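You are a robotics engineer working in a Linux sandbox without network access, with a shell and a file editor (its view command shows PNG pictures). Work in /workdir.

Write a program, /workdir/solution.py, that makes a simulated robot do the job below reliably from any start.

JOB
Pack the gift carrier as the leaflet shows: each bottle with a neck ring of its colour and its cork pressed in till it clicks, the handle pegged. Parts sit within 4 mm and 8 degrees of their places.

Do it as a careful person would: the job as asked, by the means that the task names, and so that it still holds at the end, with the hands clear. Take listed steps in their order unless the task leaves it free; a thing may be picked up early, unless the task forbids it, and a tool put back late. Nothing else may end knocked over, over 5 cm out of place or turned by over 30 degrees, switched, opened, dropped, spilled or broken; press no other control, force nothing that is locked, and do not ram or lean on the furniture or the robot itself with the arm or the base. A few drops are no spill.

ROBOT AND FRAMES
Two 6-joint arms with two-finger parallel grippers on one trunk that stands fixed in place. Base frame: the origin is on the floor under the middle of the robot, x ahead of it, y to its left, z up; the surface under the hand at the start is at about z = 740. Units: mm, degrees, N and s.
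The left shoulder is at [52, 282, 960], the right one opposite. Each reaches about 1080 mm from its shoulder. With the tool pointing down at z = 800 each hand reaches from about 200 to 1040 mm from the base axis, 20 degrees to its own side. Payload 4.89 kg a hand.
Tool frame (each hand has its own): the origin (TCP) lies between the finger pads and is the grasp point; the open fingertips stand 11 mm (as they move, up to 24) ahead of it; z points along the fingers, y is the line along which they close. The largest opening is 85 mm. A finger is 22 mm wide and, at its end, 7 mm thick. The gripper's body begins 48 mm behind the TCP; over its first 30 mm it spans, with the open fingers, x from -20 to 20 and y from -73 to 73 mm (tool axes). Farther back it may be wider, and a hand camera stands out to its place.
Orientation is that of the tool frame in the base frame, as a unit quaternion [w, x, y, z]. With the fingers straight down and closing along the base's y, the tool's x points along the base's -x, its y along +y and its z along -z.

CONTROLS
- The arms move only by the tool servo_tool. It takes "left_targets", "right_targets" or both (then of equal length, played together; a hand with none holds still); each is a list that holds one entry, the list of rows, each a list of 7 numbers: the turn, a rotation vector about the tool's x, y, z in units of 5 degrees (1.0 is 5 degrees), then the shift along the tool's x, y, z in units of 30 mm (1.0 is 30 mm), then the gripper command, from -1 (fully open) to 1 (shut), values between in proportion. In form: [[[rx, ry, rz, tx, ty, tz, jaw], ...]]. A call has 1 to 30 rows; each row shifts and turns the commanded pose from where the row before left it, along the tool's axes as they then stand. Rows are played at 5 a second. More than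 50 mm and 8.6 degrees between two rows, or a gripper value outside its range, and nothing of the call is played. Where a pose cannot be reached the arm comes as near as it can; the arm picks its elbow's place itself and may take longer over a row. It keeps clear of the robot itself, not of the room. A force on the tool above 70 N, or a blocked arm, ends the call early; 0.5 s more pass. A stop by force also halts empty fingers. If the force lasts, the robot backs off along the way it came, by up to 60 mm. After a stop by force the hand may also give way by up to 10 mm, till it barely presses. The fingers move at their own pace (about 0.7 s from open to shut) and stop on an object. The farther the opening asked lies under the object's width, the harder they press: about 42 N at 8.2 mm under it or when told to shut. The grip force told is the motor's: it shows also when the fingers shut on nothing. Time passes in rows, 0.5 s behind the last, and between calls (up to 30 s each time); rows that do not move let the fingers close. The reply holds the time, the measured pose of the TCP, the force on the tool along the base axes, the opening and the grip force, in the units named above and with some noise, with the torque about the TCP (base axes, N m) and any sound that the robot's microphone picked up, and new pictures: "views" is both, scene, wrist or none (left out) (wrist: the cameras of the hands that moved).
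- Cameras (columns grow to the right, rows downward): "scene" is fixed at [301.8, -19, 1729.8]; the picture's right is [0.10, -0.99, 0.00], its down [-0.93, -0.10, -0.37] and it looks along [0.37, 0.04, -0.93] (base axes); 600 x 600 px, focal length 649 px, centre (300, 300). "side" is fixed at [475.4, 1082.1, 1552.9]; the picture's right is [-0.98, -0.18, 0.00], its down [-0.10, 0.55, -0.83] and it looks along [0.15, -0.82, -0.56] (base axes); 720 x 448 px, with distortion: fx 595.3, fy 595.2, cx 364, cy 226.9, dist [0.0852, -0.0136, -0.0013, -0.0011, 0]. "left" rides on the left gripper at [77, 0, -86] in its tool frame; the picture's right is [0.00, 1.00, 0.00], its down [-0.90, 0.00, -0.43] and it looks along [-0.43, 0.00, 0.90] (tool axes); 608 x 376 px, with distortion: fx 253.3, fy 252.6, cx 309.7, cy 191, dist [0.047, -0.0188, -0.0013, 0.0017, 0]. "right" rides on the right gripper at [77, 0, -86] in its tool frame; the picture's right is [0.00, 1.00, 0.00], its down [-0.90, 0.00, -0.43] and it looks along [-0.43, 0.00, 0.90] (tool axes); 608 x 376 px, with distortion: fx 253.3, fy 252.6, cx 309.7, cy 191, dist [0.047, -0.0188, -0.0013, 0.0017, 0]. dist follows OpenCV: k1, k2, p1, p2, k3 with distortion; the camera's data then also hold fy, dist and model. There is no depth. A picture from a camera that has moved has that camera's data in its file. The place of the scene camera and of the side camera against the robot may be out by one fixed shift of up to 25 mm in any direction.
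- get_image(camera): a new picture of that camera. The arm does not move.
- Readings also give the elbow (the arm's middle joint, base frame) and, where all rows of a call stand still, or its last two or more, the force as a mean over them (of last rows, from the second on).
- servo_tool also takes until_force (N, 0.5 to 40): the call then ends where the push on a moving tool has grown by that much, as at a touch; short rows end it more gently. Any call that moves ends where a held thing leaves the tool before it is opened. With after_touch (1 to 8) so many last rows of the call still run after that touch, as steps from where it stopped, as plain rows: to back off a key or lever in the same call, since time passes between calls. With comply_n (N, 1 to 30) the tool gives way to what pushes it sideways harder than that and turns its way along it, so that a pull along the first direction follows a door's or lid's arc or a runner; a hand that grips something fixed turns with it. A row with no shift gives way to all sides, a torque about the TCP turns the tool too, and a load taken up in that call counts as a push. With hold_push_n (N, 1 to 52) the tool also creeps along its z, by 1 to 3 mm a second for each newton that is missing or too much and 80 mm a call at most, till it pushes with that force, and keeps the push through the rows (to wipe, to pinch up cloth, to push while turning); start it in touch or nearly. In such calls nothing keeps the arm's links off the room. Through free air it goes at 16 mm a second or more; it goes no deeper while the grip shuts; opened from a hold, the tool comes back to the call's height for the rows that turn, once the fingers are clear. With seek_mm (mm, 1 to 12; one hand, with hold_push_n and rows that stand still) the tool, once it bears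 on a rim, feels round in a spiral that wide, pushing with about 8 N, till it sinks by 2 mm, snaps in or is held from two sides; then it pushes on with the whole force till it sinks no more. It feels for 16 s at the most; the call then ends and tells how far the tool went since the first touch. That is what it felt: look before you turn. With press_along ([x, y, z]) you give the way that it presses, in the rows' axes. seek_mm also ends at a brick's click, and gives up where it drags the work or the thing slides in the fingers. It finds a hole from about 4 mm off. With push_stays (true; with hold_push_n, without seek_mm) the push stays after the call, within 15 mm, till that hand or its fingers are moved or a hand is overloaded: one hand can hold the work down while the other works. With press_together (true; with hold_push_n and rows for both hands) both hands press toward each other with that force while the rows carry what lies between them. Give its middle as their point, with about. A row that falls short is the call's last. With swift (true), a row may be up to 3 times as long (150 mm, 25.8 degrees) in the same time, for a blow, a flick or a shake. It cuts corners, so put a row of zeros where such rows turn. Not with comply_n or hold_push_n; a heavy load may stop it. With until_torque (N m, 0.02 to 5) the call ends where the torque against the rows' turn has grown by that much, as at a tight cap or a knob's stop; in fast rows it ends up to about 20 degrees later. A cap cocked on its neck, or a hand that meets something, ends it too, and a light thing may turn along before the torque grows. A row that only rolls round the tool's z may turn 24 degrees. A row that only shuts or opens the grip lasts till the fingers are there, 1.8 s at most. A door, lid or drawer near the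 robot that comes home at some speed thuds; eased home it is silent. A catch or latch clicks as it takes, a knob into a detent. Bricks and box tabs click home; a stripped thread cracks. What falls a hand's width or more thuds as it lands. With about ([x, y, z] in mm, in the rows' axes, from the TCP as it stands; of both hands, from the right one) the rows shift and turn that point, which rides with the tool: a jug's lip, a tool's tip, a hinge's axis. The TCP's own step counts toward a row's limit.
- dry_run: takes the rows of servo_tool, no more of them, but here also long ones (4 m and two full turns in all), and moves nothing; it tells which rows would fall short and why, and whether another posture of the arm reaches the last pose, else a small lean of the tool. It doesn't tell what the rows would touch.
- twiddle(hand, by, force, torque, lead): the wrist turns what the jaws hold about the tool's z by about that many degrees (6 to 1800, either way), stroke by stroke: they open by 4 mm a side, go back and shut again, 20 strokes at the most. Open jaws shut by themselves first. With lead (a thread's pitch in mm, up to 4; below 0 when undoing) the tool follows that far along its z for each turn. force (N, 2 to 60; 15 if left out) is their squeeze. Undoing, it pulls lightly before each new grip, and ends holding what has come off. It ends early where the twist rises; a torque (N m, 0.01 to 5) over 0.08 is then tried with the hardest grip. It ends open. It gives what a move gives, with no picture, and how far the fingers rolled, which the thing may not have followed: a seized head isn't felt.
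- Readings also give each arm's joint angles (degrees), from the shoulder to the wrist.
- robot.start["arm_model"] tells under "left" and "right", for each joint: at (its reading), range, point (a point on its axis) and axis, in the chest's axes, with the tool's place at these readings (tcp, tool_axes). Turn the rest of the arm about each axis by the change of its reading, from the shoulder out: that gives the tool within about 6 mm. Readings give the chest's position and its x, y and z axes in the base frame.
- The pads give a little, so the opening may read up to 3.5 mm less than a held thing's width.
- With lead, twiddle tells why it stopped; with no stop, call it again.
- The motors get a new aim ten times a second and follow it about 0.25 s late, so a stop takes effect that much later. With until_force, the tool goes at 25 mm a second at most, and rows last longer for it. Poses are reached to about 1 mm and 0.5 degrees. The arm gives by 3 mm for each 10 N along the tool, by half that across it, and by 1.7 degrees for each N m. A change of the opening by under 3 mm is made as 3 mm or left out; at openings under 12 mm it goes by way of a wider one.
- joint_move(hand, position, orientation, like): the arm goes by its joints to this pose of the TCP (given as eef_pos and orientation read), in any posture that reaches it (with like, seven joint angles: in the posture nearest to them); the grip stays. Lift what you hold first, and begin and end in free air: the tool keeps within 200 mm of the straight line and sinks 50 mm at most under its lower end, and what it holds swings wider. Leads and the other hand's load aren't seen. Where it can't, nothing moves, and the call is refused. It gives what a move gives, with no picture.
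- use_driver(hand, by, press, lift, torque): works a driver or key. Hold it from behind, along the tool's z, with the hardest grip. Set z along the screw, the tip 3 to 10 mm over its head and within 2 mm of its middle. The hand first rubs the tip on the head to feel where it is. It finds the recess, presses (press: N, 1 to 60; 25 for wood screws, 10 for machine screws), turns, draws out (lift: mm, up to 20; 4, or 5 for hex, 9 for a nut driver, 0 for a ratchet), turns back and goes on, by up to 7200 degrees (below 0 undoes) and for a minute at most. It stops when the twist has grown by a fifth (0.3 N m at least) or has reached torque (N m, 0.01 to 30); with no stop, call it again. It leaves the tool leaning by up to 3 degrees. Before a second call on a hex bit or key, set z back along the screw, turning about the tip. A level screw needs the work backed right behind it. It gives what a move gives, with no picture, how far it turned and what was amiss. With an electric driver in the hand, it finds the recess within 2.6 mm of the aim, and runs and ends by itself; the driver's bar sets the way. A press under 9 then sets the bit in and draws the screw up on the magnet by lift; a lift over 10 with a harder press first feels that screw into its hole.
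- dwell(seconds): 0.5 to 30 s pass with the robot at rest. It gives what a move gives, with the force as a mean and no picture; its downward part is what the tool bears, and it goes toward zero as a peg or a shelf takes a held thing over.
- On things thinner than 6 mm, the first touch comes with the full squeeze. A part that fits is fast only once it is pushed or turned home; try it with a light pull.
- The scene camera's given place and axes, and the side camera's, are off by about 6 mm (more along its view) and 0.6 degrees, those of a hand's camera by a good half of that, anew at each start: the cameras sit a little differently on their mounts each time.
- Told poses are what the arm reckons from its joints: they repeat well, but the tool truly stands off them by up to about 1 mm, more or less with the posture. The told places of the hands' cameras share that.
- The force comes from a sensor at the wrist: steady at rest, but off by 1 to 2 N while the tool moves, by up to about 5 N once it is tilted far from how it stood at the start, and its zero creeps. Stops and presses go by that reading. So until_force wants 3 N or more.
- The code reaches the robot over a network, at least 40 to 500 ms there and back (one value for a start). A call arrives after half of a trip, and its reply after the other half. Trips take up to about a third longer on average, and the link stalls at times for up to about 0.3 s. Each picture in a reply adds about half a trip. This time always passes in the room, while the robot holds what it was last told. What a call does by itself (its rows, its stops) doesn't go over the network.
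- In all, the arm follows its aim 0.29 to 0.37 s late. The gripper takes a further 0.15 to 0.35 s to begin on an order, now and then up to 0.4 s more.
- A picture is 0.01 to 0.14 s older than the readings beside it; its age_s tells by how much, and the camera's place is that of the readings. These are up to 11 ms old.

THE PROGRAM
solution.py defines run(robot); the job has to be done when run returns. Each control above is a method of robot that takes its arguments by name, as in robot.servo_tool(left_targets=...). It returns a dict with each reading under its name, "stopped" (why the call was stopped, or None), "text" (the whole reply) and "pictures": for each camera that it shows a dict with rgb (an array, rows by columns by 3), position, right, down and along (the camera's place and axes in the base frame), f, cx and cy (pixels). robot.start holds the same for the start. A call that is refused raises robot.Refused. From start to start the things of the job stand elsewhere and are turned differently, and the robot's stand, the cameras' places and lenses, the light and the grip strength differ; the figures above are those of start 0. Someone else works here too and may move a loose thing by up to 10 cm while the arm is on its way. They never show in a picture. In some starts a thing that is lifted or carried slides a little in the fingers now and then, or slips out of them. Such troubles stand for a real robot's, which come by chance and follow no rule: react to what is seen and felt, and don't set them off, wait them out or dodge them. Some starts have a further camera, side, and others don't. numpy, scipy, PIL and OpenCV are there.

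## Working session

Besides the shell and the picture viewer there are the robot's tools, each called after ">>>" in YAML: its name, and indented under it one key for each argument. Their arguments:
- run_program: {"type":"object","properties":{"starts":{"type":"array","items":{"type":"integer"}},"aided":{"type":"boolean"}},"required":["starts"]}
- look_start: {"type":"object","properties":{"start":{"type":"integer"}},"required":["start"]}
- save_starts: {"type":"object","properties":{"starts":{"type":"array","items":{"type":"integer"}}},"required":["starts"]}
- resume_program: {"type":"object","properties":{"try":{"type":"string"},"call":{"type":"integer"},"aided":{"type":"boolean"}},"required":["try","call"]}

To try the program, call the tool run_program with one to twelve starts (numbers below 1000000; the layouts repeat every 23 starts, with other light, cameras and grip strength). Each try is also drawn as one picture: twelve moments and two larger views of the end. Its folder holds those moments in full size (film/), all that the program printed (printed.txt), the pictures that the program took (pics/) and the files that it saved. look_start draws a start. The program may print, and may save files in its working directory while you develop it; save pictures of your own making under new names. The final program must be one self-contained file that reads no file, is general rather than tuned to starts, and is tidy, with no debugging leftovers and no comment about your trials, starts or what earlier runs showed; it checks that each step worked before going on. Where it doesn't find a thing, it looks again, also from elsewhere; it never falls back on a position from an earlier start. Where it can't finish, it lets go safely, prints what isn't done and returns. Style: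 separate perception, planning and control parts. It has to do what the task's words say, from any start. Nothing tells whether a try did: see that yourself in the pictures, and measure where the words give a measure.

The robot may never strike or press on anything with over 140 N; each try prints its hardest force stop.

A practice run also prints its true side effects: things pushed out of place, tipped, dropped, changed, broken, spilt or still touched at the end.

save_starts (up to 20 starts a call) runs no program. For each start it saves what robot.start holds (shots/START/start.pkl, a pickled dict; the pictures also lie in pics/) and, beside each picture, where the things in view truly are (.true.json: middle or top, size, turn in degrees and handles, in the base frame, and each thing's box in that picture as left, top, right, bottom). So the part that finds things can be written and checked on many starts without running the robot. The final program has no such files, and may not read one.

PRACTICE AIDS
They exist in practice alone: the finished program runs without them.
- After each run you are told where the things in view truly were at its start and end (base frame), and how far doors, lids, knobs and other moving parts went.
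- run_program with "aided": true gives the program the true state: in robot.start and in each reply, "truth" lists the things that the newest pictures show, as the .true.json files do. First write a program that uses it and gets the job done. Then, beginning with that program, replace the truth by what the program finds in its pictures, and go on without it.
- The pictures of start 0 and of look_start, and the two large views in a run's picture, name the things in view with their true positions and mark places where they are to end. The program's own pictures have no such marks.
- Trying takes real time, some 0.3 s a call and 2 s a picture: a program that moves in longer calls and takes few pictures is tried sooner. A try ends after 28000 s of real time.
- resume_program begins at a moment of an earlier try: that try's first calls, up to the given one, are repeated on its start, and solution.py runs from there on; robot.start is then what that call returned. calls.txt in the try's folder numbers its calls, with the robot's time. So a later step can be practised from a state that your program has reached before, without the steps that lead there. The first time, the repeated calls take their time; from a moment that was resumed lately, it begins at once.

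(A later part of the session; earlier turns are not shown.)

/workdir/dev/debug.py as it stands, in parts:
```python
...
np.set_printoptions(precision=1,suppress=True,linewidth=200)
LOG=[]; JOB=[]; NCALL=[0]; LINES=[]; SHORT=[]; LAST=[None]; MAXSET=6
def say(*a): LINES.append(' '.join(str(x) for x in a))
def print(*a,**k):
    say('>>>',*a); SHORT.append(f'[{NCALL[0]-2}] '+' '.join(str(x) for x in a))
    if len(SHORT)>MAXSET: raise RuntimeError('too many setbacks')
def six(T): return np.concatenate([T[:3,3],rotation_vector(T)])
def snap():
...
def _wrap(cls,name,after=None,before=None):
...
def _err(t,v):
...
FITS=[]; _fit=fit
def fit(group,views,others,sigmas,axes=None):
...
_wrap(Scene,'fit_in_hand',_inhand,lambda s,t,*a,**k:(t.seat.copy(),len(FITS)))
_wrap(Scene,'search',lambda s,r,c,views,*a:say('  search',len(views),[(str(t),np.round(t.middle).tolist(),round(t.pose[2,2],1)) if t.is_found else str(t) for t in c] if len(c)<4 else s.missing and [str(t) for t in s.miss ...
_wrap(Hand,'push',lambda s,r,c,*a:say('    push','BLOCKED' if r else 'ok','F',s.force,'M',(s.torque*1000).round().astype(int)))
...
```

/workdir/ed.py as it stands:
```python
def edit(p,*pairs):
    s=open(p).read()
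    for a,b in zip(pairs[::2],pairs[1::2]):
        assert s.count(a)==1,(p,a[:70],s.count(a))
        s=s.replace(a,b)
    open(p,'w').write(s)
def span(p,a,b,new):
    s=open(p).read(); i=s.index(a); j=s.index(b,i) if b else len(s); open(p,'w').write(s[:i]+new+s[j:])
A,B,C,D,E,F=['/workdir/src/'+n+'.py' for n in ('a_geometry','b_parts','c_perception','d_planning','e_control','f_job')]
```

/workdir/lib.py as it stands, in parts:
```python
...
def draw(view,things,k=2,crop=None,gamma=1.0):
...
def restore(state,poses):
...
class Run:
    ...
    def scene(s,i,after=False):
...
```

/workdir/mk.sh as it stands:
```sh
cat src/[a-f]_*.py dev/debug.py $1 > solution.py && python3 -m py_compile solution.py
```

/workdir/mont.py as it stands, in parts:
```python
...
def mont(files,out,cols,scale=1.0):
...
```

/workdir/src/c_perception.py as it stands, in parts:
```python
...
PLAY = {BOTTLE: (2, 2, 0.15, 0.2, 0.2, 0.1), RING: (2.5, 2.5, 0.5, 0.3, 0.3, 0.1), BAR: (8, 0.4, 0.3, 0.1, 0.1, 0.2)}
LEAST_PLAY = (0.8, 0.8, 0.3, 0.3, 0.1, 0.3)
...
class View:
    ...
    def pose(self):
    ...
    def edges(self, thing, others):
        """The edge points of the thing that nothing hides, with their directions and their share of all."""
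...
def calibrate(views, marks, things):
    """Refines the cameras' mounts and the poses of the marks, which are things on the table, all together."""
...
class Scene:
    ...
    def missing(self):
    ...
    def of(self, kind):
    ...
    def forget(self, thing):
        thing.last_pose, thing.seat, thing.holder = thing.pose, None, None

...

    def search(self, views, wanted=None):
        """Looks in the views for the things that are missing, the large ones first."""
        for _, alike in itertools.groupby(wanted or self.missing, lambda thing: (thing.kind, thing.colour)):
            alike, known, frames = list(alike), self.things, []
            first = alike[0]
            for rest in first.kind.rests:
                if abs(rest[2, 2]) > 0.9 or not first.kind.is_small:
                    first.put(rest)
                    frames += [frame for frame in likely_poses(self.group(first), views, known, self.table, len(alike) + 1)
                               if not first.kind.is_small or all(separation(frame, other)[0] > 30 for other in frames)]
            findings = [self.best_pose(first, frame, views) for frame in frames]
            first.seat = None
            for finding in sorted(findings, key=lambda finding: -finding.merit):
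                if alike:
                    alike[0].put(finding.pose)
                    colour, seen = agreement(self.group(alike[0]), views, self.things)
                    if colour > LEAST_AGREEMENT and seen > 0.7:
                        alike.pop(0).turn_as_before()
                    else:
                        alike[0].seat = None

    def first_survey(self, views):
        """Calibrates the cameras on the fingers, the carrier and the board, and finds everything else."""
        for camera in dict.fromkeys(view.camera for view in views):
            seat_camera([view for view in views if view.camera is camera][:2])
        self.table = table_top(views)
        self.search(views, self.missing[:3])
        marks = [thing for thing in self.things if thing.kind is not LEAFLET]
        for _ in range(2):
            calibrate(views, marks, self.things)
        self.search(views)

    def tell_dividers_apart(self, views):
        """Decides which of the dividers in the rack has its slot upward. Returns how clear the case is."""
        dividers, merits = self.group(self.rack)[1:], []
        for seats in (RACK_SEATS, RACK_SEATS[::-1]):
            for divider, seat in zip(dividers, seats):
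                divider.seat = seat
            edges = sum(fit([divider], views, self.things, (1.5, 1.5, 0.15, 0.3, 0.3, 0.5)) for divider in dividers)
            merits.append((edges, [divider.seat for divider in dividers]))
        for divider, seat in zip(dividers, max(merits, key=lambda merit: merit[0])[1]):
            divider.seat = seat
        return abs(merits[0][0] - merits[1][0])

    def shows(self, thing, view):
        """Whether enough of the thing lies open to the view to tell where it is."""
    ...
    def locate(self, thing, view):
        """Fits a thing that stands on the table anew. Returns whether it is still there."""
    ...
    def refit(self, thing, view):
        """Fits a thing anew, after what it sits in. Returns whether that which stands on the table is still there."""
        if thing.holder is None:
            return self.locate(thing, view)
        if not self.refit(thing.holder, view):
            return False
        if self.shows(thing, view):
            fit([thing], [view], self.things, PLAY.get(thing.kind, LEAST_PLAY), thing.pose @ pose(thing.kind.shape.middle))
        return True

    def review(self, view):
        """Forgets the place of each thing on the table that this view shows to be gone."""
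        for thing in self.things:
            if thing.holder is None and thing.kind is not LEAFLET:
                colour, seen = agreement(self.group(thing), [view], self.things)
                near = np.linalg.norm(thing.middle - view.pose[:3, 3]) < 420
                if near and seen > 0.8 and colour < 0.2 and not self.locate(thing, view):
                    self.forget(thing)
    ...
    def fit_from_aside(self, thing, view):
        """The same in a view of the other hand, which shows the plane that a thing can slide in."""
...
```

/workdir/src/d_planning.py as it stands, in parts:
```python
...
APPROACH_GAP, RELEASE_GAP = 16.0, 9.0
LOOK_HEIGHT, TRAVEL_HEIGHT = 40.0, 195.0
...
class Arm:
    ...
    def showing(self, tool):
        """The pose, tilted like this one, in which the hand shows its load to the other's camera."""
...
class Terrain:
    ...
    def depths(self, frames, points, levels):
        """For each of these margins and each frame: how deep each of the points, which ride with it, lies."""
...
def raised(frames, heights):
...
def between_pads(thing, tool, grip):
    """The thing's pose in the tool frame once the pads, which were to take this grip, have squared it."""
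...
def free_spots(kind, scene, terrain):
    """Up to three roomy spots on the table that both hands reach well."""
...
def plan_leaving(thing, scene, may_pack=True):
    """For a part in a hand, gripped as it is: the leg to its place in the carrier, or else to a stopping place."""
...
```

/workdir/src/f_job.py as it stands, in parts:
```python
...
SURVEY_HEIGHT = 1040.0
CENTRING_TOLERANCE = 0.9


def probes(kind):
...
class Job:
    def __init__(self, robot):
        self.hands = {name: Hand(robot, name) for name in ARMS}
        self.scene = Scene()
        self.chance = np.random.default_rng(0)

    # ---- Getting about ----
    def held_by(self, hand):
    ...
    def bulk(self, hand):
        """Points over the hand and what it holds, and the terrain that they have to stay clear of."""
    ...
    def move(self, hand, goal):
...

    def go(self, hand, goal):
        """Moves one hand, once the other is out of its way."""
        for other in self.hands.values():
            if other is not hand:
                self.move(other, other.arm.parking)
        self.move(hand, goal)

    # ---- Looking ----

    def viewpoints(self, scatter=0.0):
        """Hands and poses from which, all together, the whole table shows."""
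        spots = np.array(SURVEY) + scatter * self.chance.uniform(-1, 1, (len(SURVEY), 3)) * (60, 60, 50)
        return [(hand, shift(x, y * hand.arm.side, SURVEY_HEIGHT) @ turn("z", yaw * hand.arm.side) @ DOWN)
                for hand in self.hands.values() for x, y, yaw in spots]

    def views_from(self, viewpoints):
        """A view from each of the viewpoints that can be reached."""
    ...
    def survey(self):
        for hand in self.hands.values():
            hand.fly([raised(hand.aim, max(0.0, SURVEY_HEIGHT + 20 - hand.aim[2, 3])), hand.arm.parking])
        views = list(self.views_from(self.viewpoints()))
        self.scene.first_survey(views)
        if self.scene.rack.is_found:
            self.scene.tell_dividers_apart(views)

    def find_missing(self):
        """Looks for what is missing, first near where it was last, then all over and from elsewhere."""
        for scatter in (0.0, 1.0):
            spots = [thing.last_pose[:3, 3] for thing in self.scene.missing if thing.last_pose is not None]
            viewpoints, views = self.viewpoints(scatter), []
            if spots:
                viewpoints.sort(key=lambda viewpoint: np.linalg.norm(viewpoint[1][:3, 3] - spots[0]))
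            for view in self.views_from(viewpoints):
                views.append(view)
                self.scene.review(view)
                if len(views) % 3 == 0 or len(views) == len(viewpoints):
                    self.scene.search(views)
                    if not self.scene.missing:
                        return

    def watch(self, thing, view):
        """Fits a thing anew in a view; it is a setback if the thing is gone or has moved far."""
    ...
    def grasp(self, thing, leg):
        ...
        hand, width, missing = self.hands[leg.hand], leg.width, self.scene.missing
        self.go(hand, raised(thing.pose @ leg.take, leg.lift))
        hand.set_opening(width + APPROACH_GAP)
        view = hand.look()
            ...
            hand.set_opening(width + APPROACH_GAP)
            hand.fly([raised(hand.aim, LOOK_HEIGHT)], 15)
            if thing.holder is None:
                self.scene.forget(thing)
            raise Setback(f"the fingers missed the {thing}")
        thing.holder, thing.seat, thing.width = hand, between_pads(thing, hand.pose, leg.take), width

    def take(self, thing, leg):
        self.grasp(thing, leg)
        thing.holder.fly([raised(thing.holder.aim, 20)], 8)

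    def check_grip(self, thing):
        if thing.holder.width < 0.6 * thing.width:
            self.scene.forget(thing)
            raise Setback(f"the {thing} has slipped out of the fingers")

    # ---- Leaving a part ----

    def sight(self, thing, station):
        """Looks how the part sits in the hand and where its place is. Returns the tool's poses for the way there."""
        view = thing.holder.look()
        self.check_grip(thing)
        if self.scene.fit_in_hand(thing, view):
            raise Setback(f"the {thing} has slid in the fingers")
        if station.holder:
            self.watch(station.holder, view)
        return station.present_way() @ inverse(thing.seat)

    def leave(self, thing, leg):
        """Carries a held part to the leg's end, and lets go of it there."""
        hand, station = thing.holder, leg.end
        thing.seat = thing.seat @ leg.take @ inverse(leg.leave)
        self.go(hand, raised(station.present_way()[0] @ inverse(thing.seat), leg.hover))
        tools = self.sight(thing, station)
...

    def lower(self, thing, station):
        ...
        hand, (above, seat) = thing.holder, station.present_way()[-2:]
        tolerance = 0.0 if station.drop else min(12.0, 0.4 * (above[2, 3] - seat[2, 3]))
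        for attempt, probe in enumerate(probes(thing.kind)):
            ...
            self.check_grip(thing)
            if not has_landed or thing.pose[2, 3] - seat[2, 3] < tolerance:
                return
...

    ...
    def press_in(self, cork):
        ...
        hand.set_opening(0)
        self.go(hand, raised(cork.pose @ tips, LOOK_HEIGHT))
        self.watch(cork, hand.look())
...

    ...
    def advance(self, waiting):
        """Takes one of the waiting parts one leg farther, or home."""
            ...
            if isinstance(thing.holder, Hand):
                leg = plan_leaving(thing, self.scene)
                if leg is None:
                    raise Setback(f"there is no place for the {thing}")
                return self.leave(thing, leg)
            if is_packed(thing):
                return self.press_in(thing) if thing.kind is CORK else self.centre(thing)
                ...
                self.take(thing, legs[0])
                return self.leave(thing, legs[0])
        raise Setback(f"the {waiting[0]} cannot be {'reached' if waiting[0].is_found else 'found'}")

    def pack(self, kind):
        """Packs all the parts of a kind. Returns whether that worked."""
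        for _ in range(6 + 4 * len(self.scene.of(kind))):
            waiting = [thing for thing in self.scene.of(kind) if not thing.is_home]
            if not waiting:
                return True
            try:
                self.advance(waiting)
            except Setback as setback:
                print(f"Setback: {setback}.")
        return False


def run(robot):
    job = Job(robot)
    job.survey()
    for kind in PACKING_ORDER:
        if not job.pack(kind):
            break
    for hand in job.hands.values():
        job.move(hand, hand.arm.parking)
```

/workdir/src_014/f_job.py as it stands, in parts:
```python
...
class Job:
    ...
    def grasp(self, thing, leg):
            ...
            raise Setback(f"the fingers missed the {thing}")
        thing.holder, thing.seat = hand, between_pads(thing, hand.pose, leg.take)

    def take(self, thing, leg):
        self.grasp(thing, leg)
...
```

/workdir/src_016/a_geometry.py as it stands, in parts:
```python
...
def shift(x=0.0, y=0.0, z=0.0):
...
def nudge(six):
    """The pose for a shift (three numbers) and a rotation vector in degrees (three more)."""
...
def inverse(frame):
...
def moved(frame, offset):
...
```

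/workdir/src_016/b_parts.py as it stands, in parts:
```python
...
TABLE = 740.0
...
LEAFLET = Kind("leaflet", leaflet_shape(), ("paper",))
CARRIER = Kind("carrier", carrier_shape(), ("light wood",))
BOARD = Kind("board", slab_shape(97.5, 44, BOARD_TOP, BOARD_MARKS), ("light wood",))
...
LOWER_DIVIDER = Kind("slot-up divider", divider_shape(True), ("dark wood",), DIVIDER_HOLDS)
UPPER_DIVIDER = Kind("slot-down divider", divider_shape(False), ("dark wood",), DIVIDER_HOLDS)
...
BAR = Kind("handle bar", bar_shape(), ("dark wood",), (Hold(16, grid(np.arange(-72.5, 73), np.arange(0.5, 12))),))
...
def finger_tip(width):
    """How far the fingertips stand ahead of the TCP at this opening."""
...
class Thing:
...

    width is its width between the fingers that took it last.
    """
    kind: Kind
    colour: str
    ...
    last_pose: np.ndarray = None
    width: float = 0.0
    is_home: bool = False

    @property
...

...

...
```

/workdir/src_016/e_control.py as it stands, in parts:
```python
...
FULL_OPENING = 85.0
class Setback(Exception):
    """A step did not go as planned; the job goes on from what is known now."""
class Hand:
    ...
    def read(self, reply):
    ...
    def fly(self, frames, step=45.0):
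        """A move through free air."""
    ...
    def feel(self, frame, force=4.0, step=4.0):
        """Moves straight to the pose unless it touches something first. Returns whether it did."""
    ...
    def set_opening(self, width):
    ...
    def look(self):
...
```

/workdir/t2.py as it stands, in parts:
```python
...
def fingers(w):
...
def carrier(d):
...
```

```bash
cd /workdir && python3 - <<'E'
from ed import *
edit(B,'''    width is its width between the fingers that took it last.
    """''','''    width is its width between the fingers that took it last; tries counts the attempts to leave it since.
    """''','''    width: float = 0.0
    is_home''','''    width: float = 0.0
    tries: int = 0
    is_home''')
edit(C,'''        self.search(views, self.missing[:3])
        marks = [thing for thing in self.things if thing.kind is not LEAFLET]
''','''        self.search(views, [thing for thing in self.missing if thing.kind in (LEAFLET, CARRIER, BOARD)])
        marks = [thing for thing in self.things if thing.kind in (CARRIER, BOARD)]
''','''itertools.groupby(wanted or self.missing, lambda''','''itertools.groupby(wanted, lambda''',
'''    def search(self, views, wanted=None):
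        """Looks in the views for the things that are missing, the large ones first."""''','''    def search(self, views, wanted):
        """Looks in the views for these things, in their order."""''','''            calibrate(views, marks, self.things)
        self.search(views)
''','''            calibrate(views, marks, self.things)
        self.search(views, self.missing)
''','''        """Decides which of the dividers in the rack has its slot upward. Returns how clear the case is."""''','''        """Decides which of the dividers in the rack has its slot upward."""''',
'''        return abs(merits[0][0] - merits[1][0])
''','','''        """Fits a thing anew, after what it sits in. Returns whether that which stands on the table is still there."""
        if thing.holder is None:
            return self.locate(thing, view)
        if not self.refit(thing.holder, view):
            return False
        if self.shows(thing, view):
            fit([thing], [view], self.things, PLAY.get(thing.kind, LEAST_PLAY), thing.pose @ pose(thing.kind.shape.middle))
        return True
''','''        """Fits a thing anew, after what it sits in. Returns whether that which stands on the table is still there."""
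        if thing.holder is None:
            return self.locate(thing, view)
        is_there = self.refit(thing.holder, view)
        if is_there and self.shows(thing, view):
            self.fit_in_seat(thing, view)
        return is_there

    def fit_in_seat(self, thing, view):
        axes = thing.pose @ pose(thing.kind.shape.middle)
        return fit([thing], [view], self.things, PLAY.get(thing.kind, LEAST_PLAY), axes)

    def is_astray(self, thing, view):
        """Whether the view shows plainly that the thing is not in its seat."""
        return view.edges(thing, self.things)[2] > 0.6 and self.fit_in_seat(thing, view) < 0.17
''')
edit(F,'''        self.chance = np.random.default_rng(0)
''','''        self.chance, self.attempt = np.random.default_rng(0), None
''','''    # ---- Looking ----
''','''    def approach(self, hand, goal):
        """The same for the pose from which a step begins; it is noted in case the step fails."""
        self.attempt = hand.arm, goal
        self.go(hand, goal)

    # ---- Looking ----
''','''        for hand in self.hands.values():
            hand.fly([raised(hand.aim, max(0.0, SURVEY_HEIGHT + 20 - hand.aim[2, 3])), hand.arm.parking])
        views = list(self.views_from(self.viewpoints()))
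        self.scene.first_survey(views)
        if self.scene.rack.is_found:
            self.scene.tell_dividers_apart(views)
''','''        """Looks over the whole table, and again from elsewhere till the carrier and the rack are found."""
        views = []
        for hand in self.hands.values():
            hand.fly([raised(hand.aim, max(0.0, SURVEY_HEIGHT + 20 - hand.aim[2, 3])), hand.arm.parking])
        for scatter in (0.0, 1.0, 1.0):
            views += self.views_from(self.viewpoints(scatter))
            self.scene.first_survey(views)
            if self.scene.carrier.is_found and self.scene.rack.is_found:
                return self.scene.tell_dividers_apart(views)
        raise Setback("the carrier or the rack of dividers cannot be found")
''','''                    self.scene.search(views)
''','''                    self.scene.search(views, self.scene.missing)
''','''        self.go(hand, raised(thing.pose @ leg.take, leg.lift))
''','''        self.approach(hand, raised(thing.pose @ leg.take, leg.lift))
''','''        thing.holder, thing.seat, thing.width = hand, between_pads(thing, hand.pose, leg.take), width
''','''        thing.holder, thing.seat = hand, between_pads(thing, hand.pose, leg.take)
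        thing.width, thing.tries = width, 0
''','''            raise Setback(f"the {thing} has slipped out of the fingers")
''','''            raise Setback(f"the {thing} has slipped out of the fingers")

    def inspect(self, thing):
        """Shows a held part to the other hand's camera. Returns whether it has slid in the fingers."""
        hand = thing.holder
        other = next(other for other in self.hands.values() if other is not hand)
        self.go(hand, hand.arm.showing(hand.aim))
        self.check_grip(thing)
        other.set_opening(FULL_OPENING)
        self.move(other, other.arm.watching)
        return self.scene.fit_from_aside(thing, other.look())
''','''        thing.seat = thing.seat @ leg.take @ inverse(leg.leave)
        self.go(hand,''','''        thing.seat, thing.tries = thing.seat @ leg.take @ inverse(leg.leave), thing.tries + 1
        self.approach(hand,''','''min(12.0, 0.4 * (above[2, 3] - seat[2, 3]))''','''0.35 * (above[2, 3] - seat[2, 3])''',
'''            self.check_grip(thing)
            if not has_landed or thing.pose[2, 3] - seat[2, 3] < tolerance:''','''            if not has_landed or thing.pose[2, 3] - seat[2, 3] < tolerance:''',
'''        hand.fly([raised(hand.aim, LOOK_HEIGHT)], 15)
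        self.watch(thing, hand.look())

    # ---- Bringing''','''        hand.fly([raised(hand.aim, LOOK_HEIGHT)], 15)
        view = hand.look()
        self.watch(thing, view)
        if thing.holder and self.scene.is_astray(thing, view):
            self.scene.forget(thing)
            raise Setback(f"the {thing} is not where it was left")

    def set_down(self, thing):
        """Lowers a held part, however it sits in the fingers, over a free spot as far as it goes, and lets go."""
        hand, (points, terrain) = thing.holder, self.bulk(thing.holder)
        for spot in itertools.islice(free_spots(thing.kind, self.scene, terrain), 1):
            self.go(hand, moved(hand.aim, (*spot, TABLE + TRAVEL_HEIGHT + thing.kind.shape.radius) - thing.middle))
        hand.feel(raised(hand.aim, terrain.depths(hand.aim, points, [0])[0].max()))
        hand.set_opening(thing.width + RELEASE_GAP)
        self.scene.forget(thing)
        hand.fly([raised(hand.aim, LOOK_HEIGHT)], 15)

    def carry(self, thing, leg=None):
        """Takes a held part along the leg; without one, or after a slide, to the best place for the grip as it is."""
        if (leg is None or thing.kind in SEEN_EDGE_ON) and self.inspect(thing):
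            leg = None
        leg = leg or thing.tries < 5 and plan_leaving(thing, self.scene, may_pack=thing.tries < 3)
        return self.leave(thing, leg) if leg else self.set_down(thing)

    # ---- Bringing''','''        self.go(hand, raised(cork.pose @ tips, LOOK_HEIGHT))''','''        self.approach(hand, raised(cork.pose @ tips, LOOK_HEIGHT))''',
'''                leg = plan_leaving(thing, self.scene)
                if leg is None:
                    raise Setback(f"there is no place for the {thing}")
                return self.leave(thing, leg)
''','''                return self.carry(thing)
''','''                return self.leave(thing, legs[0])
''','''                return self.carry(thing, legs[0])
''','''CENTRING_TOLERANCE = 0.9
''','''CENTRING_TOLERANCE = 0.9
SEEN_EDGE_ON = (LOWER_DIVIDER, UPPER_DIVIDER, BAR)
''')
span(F,'    def pack(self, kind):',None,'''    def pack(self, kind):
        """Packs all the parts of a kind. A way that fails after another has is shunned from then on."""
        parts, has_failed = self.scene.of(kind), False
        for _ in range(10 + 4 * len(parts)):
            try:
                self.advance([thing for thing in parts if not thing.is_home])
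                has_failed = False
            except Setback as setback:
                print(f"Setback: {setback}.")
                if has_failed and self.attempt:
                    self.scene.shunned.append(self.attempt)
                has_failed, self.attempt = True, None
            if all(thing.is_home for thing in parts):
                return
        raise Setback(f"the step with the {kind.name} keeps failing")

    def withdraw(self):
        """Lets go of whatever is still held, and takes the hands away."""
        for hand in sorted(self.hands.values(), key=lambda hand: self.held_by(hand) is None):
            try:
                if self.held_by(hand):
                    self.set_down(self.held_by(hand))
                self.move(hand, hand.arm.parking)
            except Setback as setback:
                print(f"Setback: {setback}.")

    def report(self):
        undone = [str(thing) for kind in PACKING_ORDER for thing in self.scene.of(kind) if not thing.is_home]
        print(f"Not packed: {', '.join(undone)}." if undone else "The carrier is packed.")


def run(robot):
    job = Job(robot)
    try:
        job.survey()
        for kind in PACKING_ORDER:
            job.pack(kind)
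    except Setback as setback:
        print(f"Giving up: {setback}.")
    finally:
        job.withdraw()
        job.report()
''')
edit(C,'''        thing.last_pose, thing.seat, thing.holder = thing.pose, None, None''','''        thing.last_pose, thing.seat, thing.holder, thing.is_home = thing.pose, None, None, False''')
s=open('dev/debug.py').read()
s=s.replace("_wrap(Scene,'search'","""def _aside(s,r,c,t,v):
    say(f'    v{v.index} aside','SLID' if r else '',' '.join('e%.2f %s'%(e,six(st@inverse(c[0]))[[0,2,4]]) for e,st in FITS[-3:]),_err(t,v))
_wrap(Scene,'fit_from_aside',_aside,lambda s,t,*a,**k:(t.seat.copy(),len(FITS)))
_wrap(Scene,'search'""")
s=s.replace("say('>>>',*a); SHORT.append","say('>>>',*a)\n    if a[0].startswith(('The carrier is','Not packed')): return\n    SHORT.append").replace("' '.join(str(x) for x in a))\n    if len(SHORT)","' '.join(str(x) for x in a).replace('Setback: the ',''))\n    if len(SHORT)").replace('MAXSET=6','MAXSET=9')
open('dev/debug.py','w').write(s)
E
grep -n "search(\|tell_div" t8.py; cat > dev/e8.py <<'E'
# dividers only; the grip is falsified so that the side view has something to find
PACKING_ORDER=(LOWER_DIVIDER,UPPER_DIVIDER)
_g=Job.grasp
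def _gr(s,t,leg):
    _g(s,t,leg)
    if t.kind is UPPER_DIVIDER and not hasattr(s,'once'):
        s.once=1; pads=shift(z=finger_tip(t.width)-6); t.seat=pads@nudge([2,0,-6,0,6,0])@inverse(pads)@t.seat
Job.grasp=_gr
E
sh mk.sh dev/e8.py
```

```text
14:    t0=time.time(); sc=Scene(); sc.first_survey(vs); m=sc.tell_dividers_apart(vs) if sc.rack.is_found else 0
```

>>> run_program:
  starts: [15,18,14]
  aided: true

```text
start 15: the program ran to its end; ended at 258 s after 91 calls; force stops 0; side effects: none; picture: runs/017_start15/film.png
truly, at the start (base frame, mm): 
truly, at the end (base frame, mm): 
 | packed 2 home 2

start 18: the program ran to its end; ended at 264 s after 90 calls; force stops 0; side effects: none; picture: runs/017_start18/film.png
truly, at the start (base frame, mm): 
truly, at the end (base frame, mm): bottle carrier middle [823.0, 228.0, 828.0], turned -92.0 degrees; slotted divider middle [823.0, 228.0, 774.0], turned -92.0 degrees; slotted divider middle [823.0, 228.0, 774.0], turned 178.0 degrees; small sloe gin bottle middle [1002.0, 479.0, 800.0], turned -12.0 degrees; neck ring middle [715.0, -52.0, 746.0], turned 132.0 degrees; small sloe gin bottle middle [561.0, 260.0, 800.0], turned -171.0 degrees; neck ring middle [873.0, 392.0, 746.0], turned 130.0 degrees; small elderflower bottle middle [927.0, 285.0, 800.0], turned 54.0 degrees; neck ring middle [1008.0, -127.0, 746.0], turned -165.0 degrees; small elderflower bottle middle [924.0, 203.0, 800.0], turned -7.0 degrees; neck ring middle [731.0, 181.0, 746.0], turned -68.0 degrees; handle bar middle [936.0, -8.0, 746.0], turned -94.0 degrees; brass peg middle [596.0, -94.0, 754.0], turned 10.0 degrees; brass peg middle [716.0, 123.0, 754.0], turned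 -1.0 degrees; cork stopper middle [637.0, -112.0, 753.0], turned -83.0 degrees; cork stopper middle [668.0, 13.0, 753.0], turned 5.0 degrees
 | packed 2 home 2

start 14: the program ran to its end; ended at 269 s after 90 calls; force stops 0; side effects: none; picture: runs/017_start14/film.png
truly, at the start (base frame, mm): 
truly, at the end (base frame, mm): bottle carrier middle [765.0, 51.0, 828.0], turned 139.0 degrees; slotted divider middle [765.0, 51.0, 774.0], turned -41.0 degrees; slotted divider middle [765.0, 51.0, 774.0], turned 49.0 degrees; small sloe gin bottle middle [607.0, 66.0, 800.0], turned 54.0 degrees; neck ring middle [571.0, 202.0, 746.0], turned 171.0 degrees; small sloe gin bottle middle [832.0, 255.0, 800.0], turned -107.0 degrees; neck ring middle [692.0, -175.0, 746.0], turned -10.0 degrees; small elderflower bottle middle [811.0, 352.0, 800.0], turned -162.0 degrees; neck ring middle [542.0, -174.0, 746.0], turned -89.0 degrees; small elderflower bottle middle [872.0, 178.0, 800.0], turned 69.0 degrees; neck ring middle [668.0, -256.0, 746.0], turned 0.0 degrees; handle bar middle [905.0, 24.0, 746.0], turned -75.0 degrees; brass peg middle [595.0, -22.0, 754.0], turned -172.0 degrees; brass peg middle [949.0, -228.0, 754.0], turned 127.0 degrees; cork stopper middle [772.0, 192.0, 753.0], turned -15.0 degrees; cork stopper middle [678.0, -328.0, 753.0], turned -79.0 degrees
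 | packed 2 home 2
```

```bash
cd /workdir && export OMP_NUM_THREADS=1 && grep -hE "aside|reached|HIT|>>>| hand " runs/017_start*/log.txt | cut -c1-190 && python3 - <<'E'
from lib import *
import re
o=[]
for name in ('017_start15','017_start18','017_start14'):
    r=Run(name)
    for i in [int(m) for m in re.findall(r'v(\d+) aside',open(f'runs/{name}/log.txt').read())]:
        sc=restore(r.log[i+1]['state'],r.log[i]['poses']); v=r.view(i)
        held=[t for t in sc.things if isinstance(t.holder,FakeHand)]
        o.append(draw(v,held,2,gamma=.8)[60:600,2*190:2*430].copy())
mont(o,'v/a.png',3)
E
```

```text
    v16 aside  e0.78 [-0.1 -0.5  0. ] e0.78 [-0.1 -0.5  0.1] e0.78 [-0.1 -0.4  0.1] ERR[-0.5 -0.1  0.2] tilt 0/0.2
    v17 hand  [-0.1  0.  -0.   0.  -0.  -0. ] e0.73 alt 0.83 [ 0.   2.3 -1.2] w 4.8 F [-0.2 -0.5 -0.2] ERR[-0.4 -0.4 -0.1] tilt 0/0.2
    v18 hand unseen
    v19 hand unseen
    feel 57 HIT [-0.2  0.   3. ] F [-0.4 -0.2  0.1] M [ 20 -60 -10]
  reached [-0.2 -0.   0.   0.1  0.   0.1] F [-0.4 -0.2  0.1]
    v23 aside SLID e0.16 [-1.9  0.2 -0.2] e0.72 [-0.7  4.9 -6. ] e0.71 [-0.7  4.9 -6. ] ERR[ 0.1 -0.   0.2] tilt 179/0.5
    v24 hand  [-0.3 -0.1 -0.  -0.   0.  -0. ] e0.65 alt 0.70 [-2.3  2.2  3.5] w 4.8 F [-0.5 -1.2 -0.3] ERR[0.2 0.1 0.6] tilt 180/0.1
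    v25 hand  [-0.1 -0.  -0.  -0.   0.   0. ] e0.50 alt 0.56 [-1.1  1.4  3.3] w 4.8 F [-0.4 -0.7  0.2] ERR[0.5 0.  0.7] tilt 180/0.1
    feel 85 HIT [1.1 0.8 3.5] F [-0.6 -0.7  1.2] M [160 -50   0]
  reached [ 1.3 -0.4  0.5 -0.1  0.   0.1] F [-0.6 -0.7  1.2]
>>> The carrier is packed.
    v16 aside  e0.57 [-0.9  0.2 -0.2] e0.58 [-0.8  0.2 -0.5] e0.65 [-0.7 -0.7 -0.7] ERR[-1.3 -0.9  0.4] tilt 0/0.3
    v17 hand  [-0.1 -0.3  0.   0.1 -0.  -0.1] e0.71 alt 0.74 [-1.4  3.  -0.3] w 4.8 F [ 0.1 -0.2 -0.2] ERR[-1.6 -0.9 -0.2] tilt 0/0.1
    v18 hand unseen
    v19 hand unseen
    feel 57 HIT [-0.1 -0.2  2.7] F [ 0.7 -0.5  0.5] M [40 60  0]
  reached [ 0.3 -0.3 -0.2 -0.2 -0.1  0.1] F [ 0.7 -0.5  0.5]
    v23 aside SLID e0.23 [-2.5  2.7 -0. ] e0.57 [-2.2  5.9 -5.3] e0.60 [-1.8  6.  -5.4] ERR[-0.2 -0.3 -0.2] tilt 180/0.6
    v24 hand  [-0.  -0.5 -0.   0.1  0.  -0.1] e0.65 alt 0.68 [ 0.  -2.4  0.3] w 4.8 F [-0.4  0.1  0.9] ERR[-0.9 -1.1  0.2] tilt 180/0.5
    v25 hand  [ 0.  -0.1  0.   0.1  0.  -0. ] e0.49 alt 0.44 [ 2.3 -1.3 -0.2] w 4.8 F [-0.4 -0.   1.2] ERR[-1.  -0.7 -0.6] tilt 180/0.5
    feel 85 HIT [ 0.1 -0.4  2.7] F [-0.3  0.2  1.8] M [-30 -20  10]
  reached [ 0.2 -0.4 -0.2  0.2 -0.2 -0.2] F [-0.3  0.2  1.8]
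>>> The carrier is packed.
    v16 aside  e0.80 [-0.2 -0.6  0. ] e0.80 [-0.2 -0.6  0. ] e0.80 [-0.2 -0.6  0. ] ERR[-0.2 -0.2  0.2] tilt 0/0.3
    v17 hand  [-0.2  0.   0.  -0.  -0.   0. ] e0.78 alt 0.87 [-0.   2.  -1.2] w 4.9 F [ 0.5  0.1 -0.3] ERR[ 0.3 -0.3 -0.1] tilt 0/0.4
    v18 hand unseen
    v19 hand unseen
    feel 58 HIT [ 0.8 -0.1  2.8] F [ 0.3 -0.2  1.3] M [60 10 10]
  reached [-0.  -0.8 -0.2 -0.  -0.1  0. ] F [ 0.3 -0.2  1.3]
    v23 aside SLID e0.20 [-1.7  1.7  0.1] e0.83 [-1.5  5.3 -5.8] e0.83 [-1.5  5.3 -5.8] ERR[-0.1 -0.1  0.5] tilt 179/0.6
    v24 hand  [-0.3 -0.1 -0.   0.   0.  -0. ] e0.67 alt 0.73 [-1.5  1.4  0.3] w 4.9 F [ 0.9 -0.4  0.7] ERR[0.3 0.3 0.1] tilt 180/0.1
    v25 hand  [-0.  0. -0.  0.  0. -0.] e0.65 alt 0.66 [-0.5  0.6  0.5] w 4.9 F [ 0.5  0.3 -0.2] ERR[ 1.   0.4 -0.1] tilt 180/0.2
    feel 85 HIT [-0.7 -0.1  3.5] F [0.4 0.7 1.8] M [-110   50  -20]
  reached [ 0.8  0.1  0.5  0.1 -0.1  0.1] F [0.4 0.7 1.8]
>>> The carrier is packed.
```

View /workdir/v/a.png

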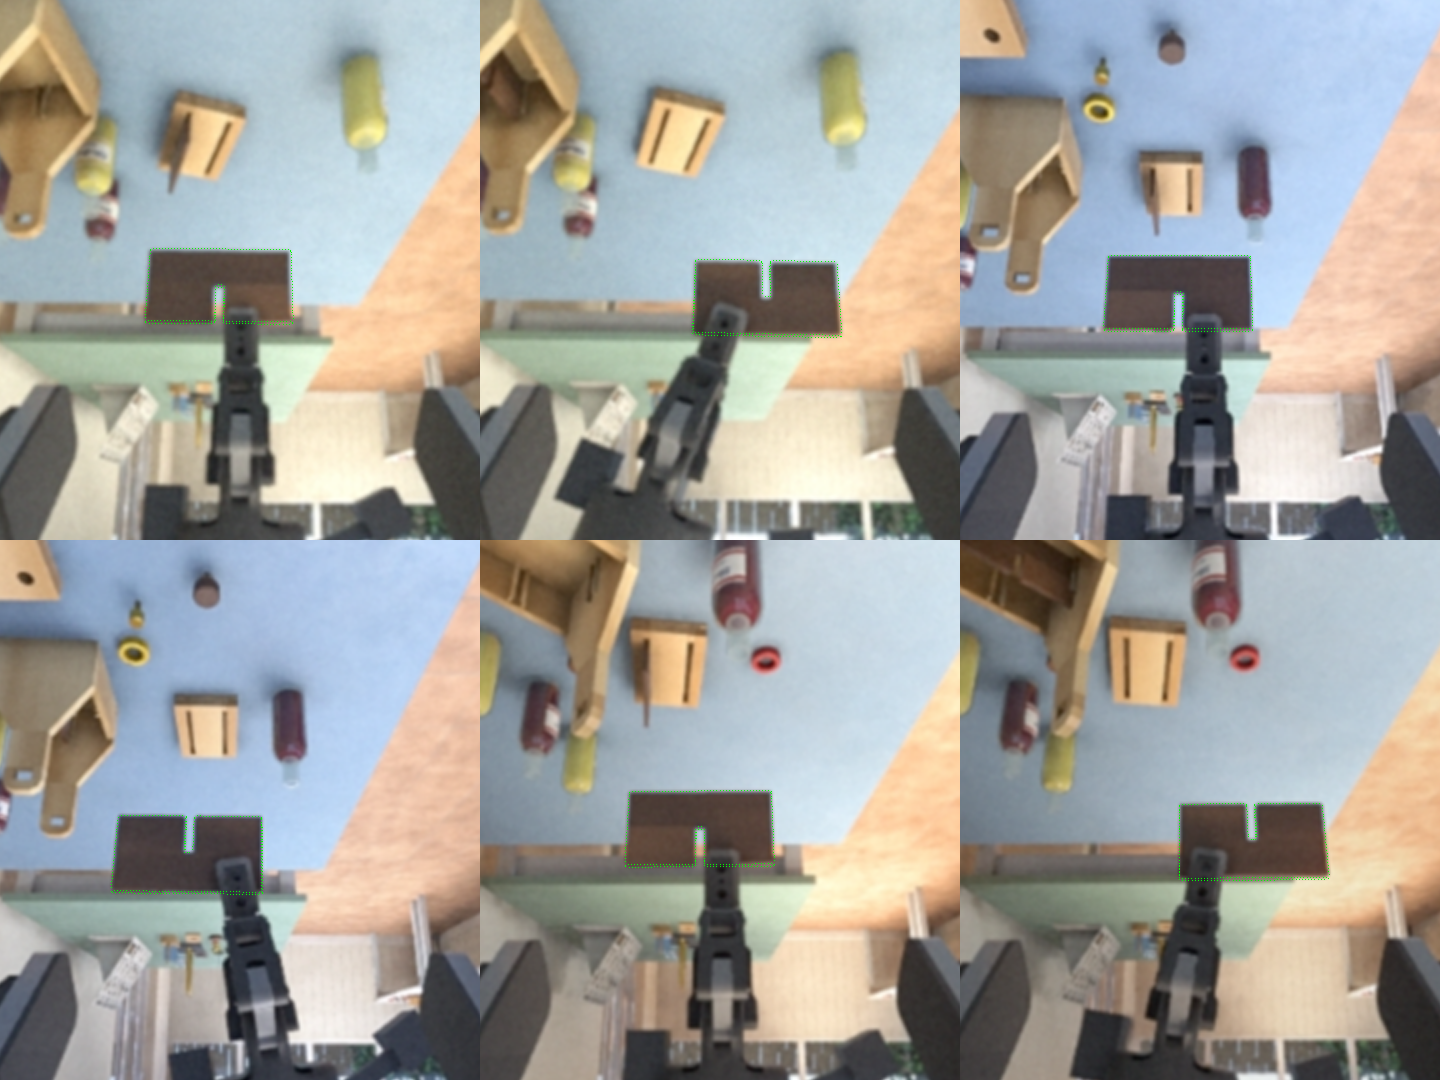

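```bash
cd /workdir && sh mk.sh
```

```text
(no output)
```

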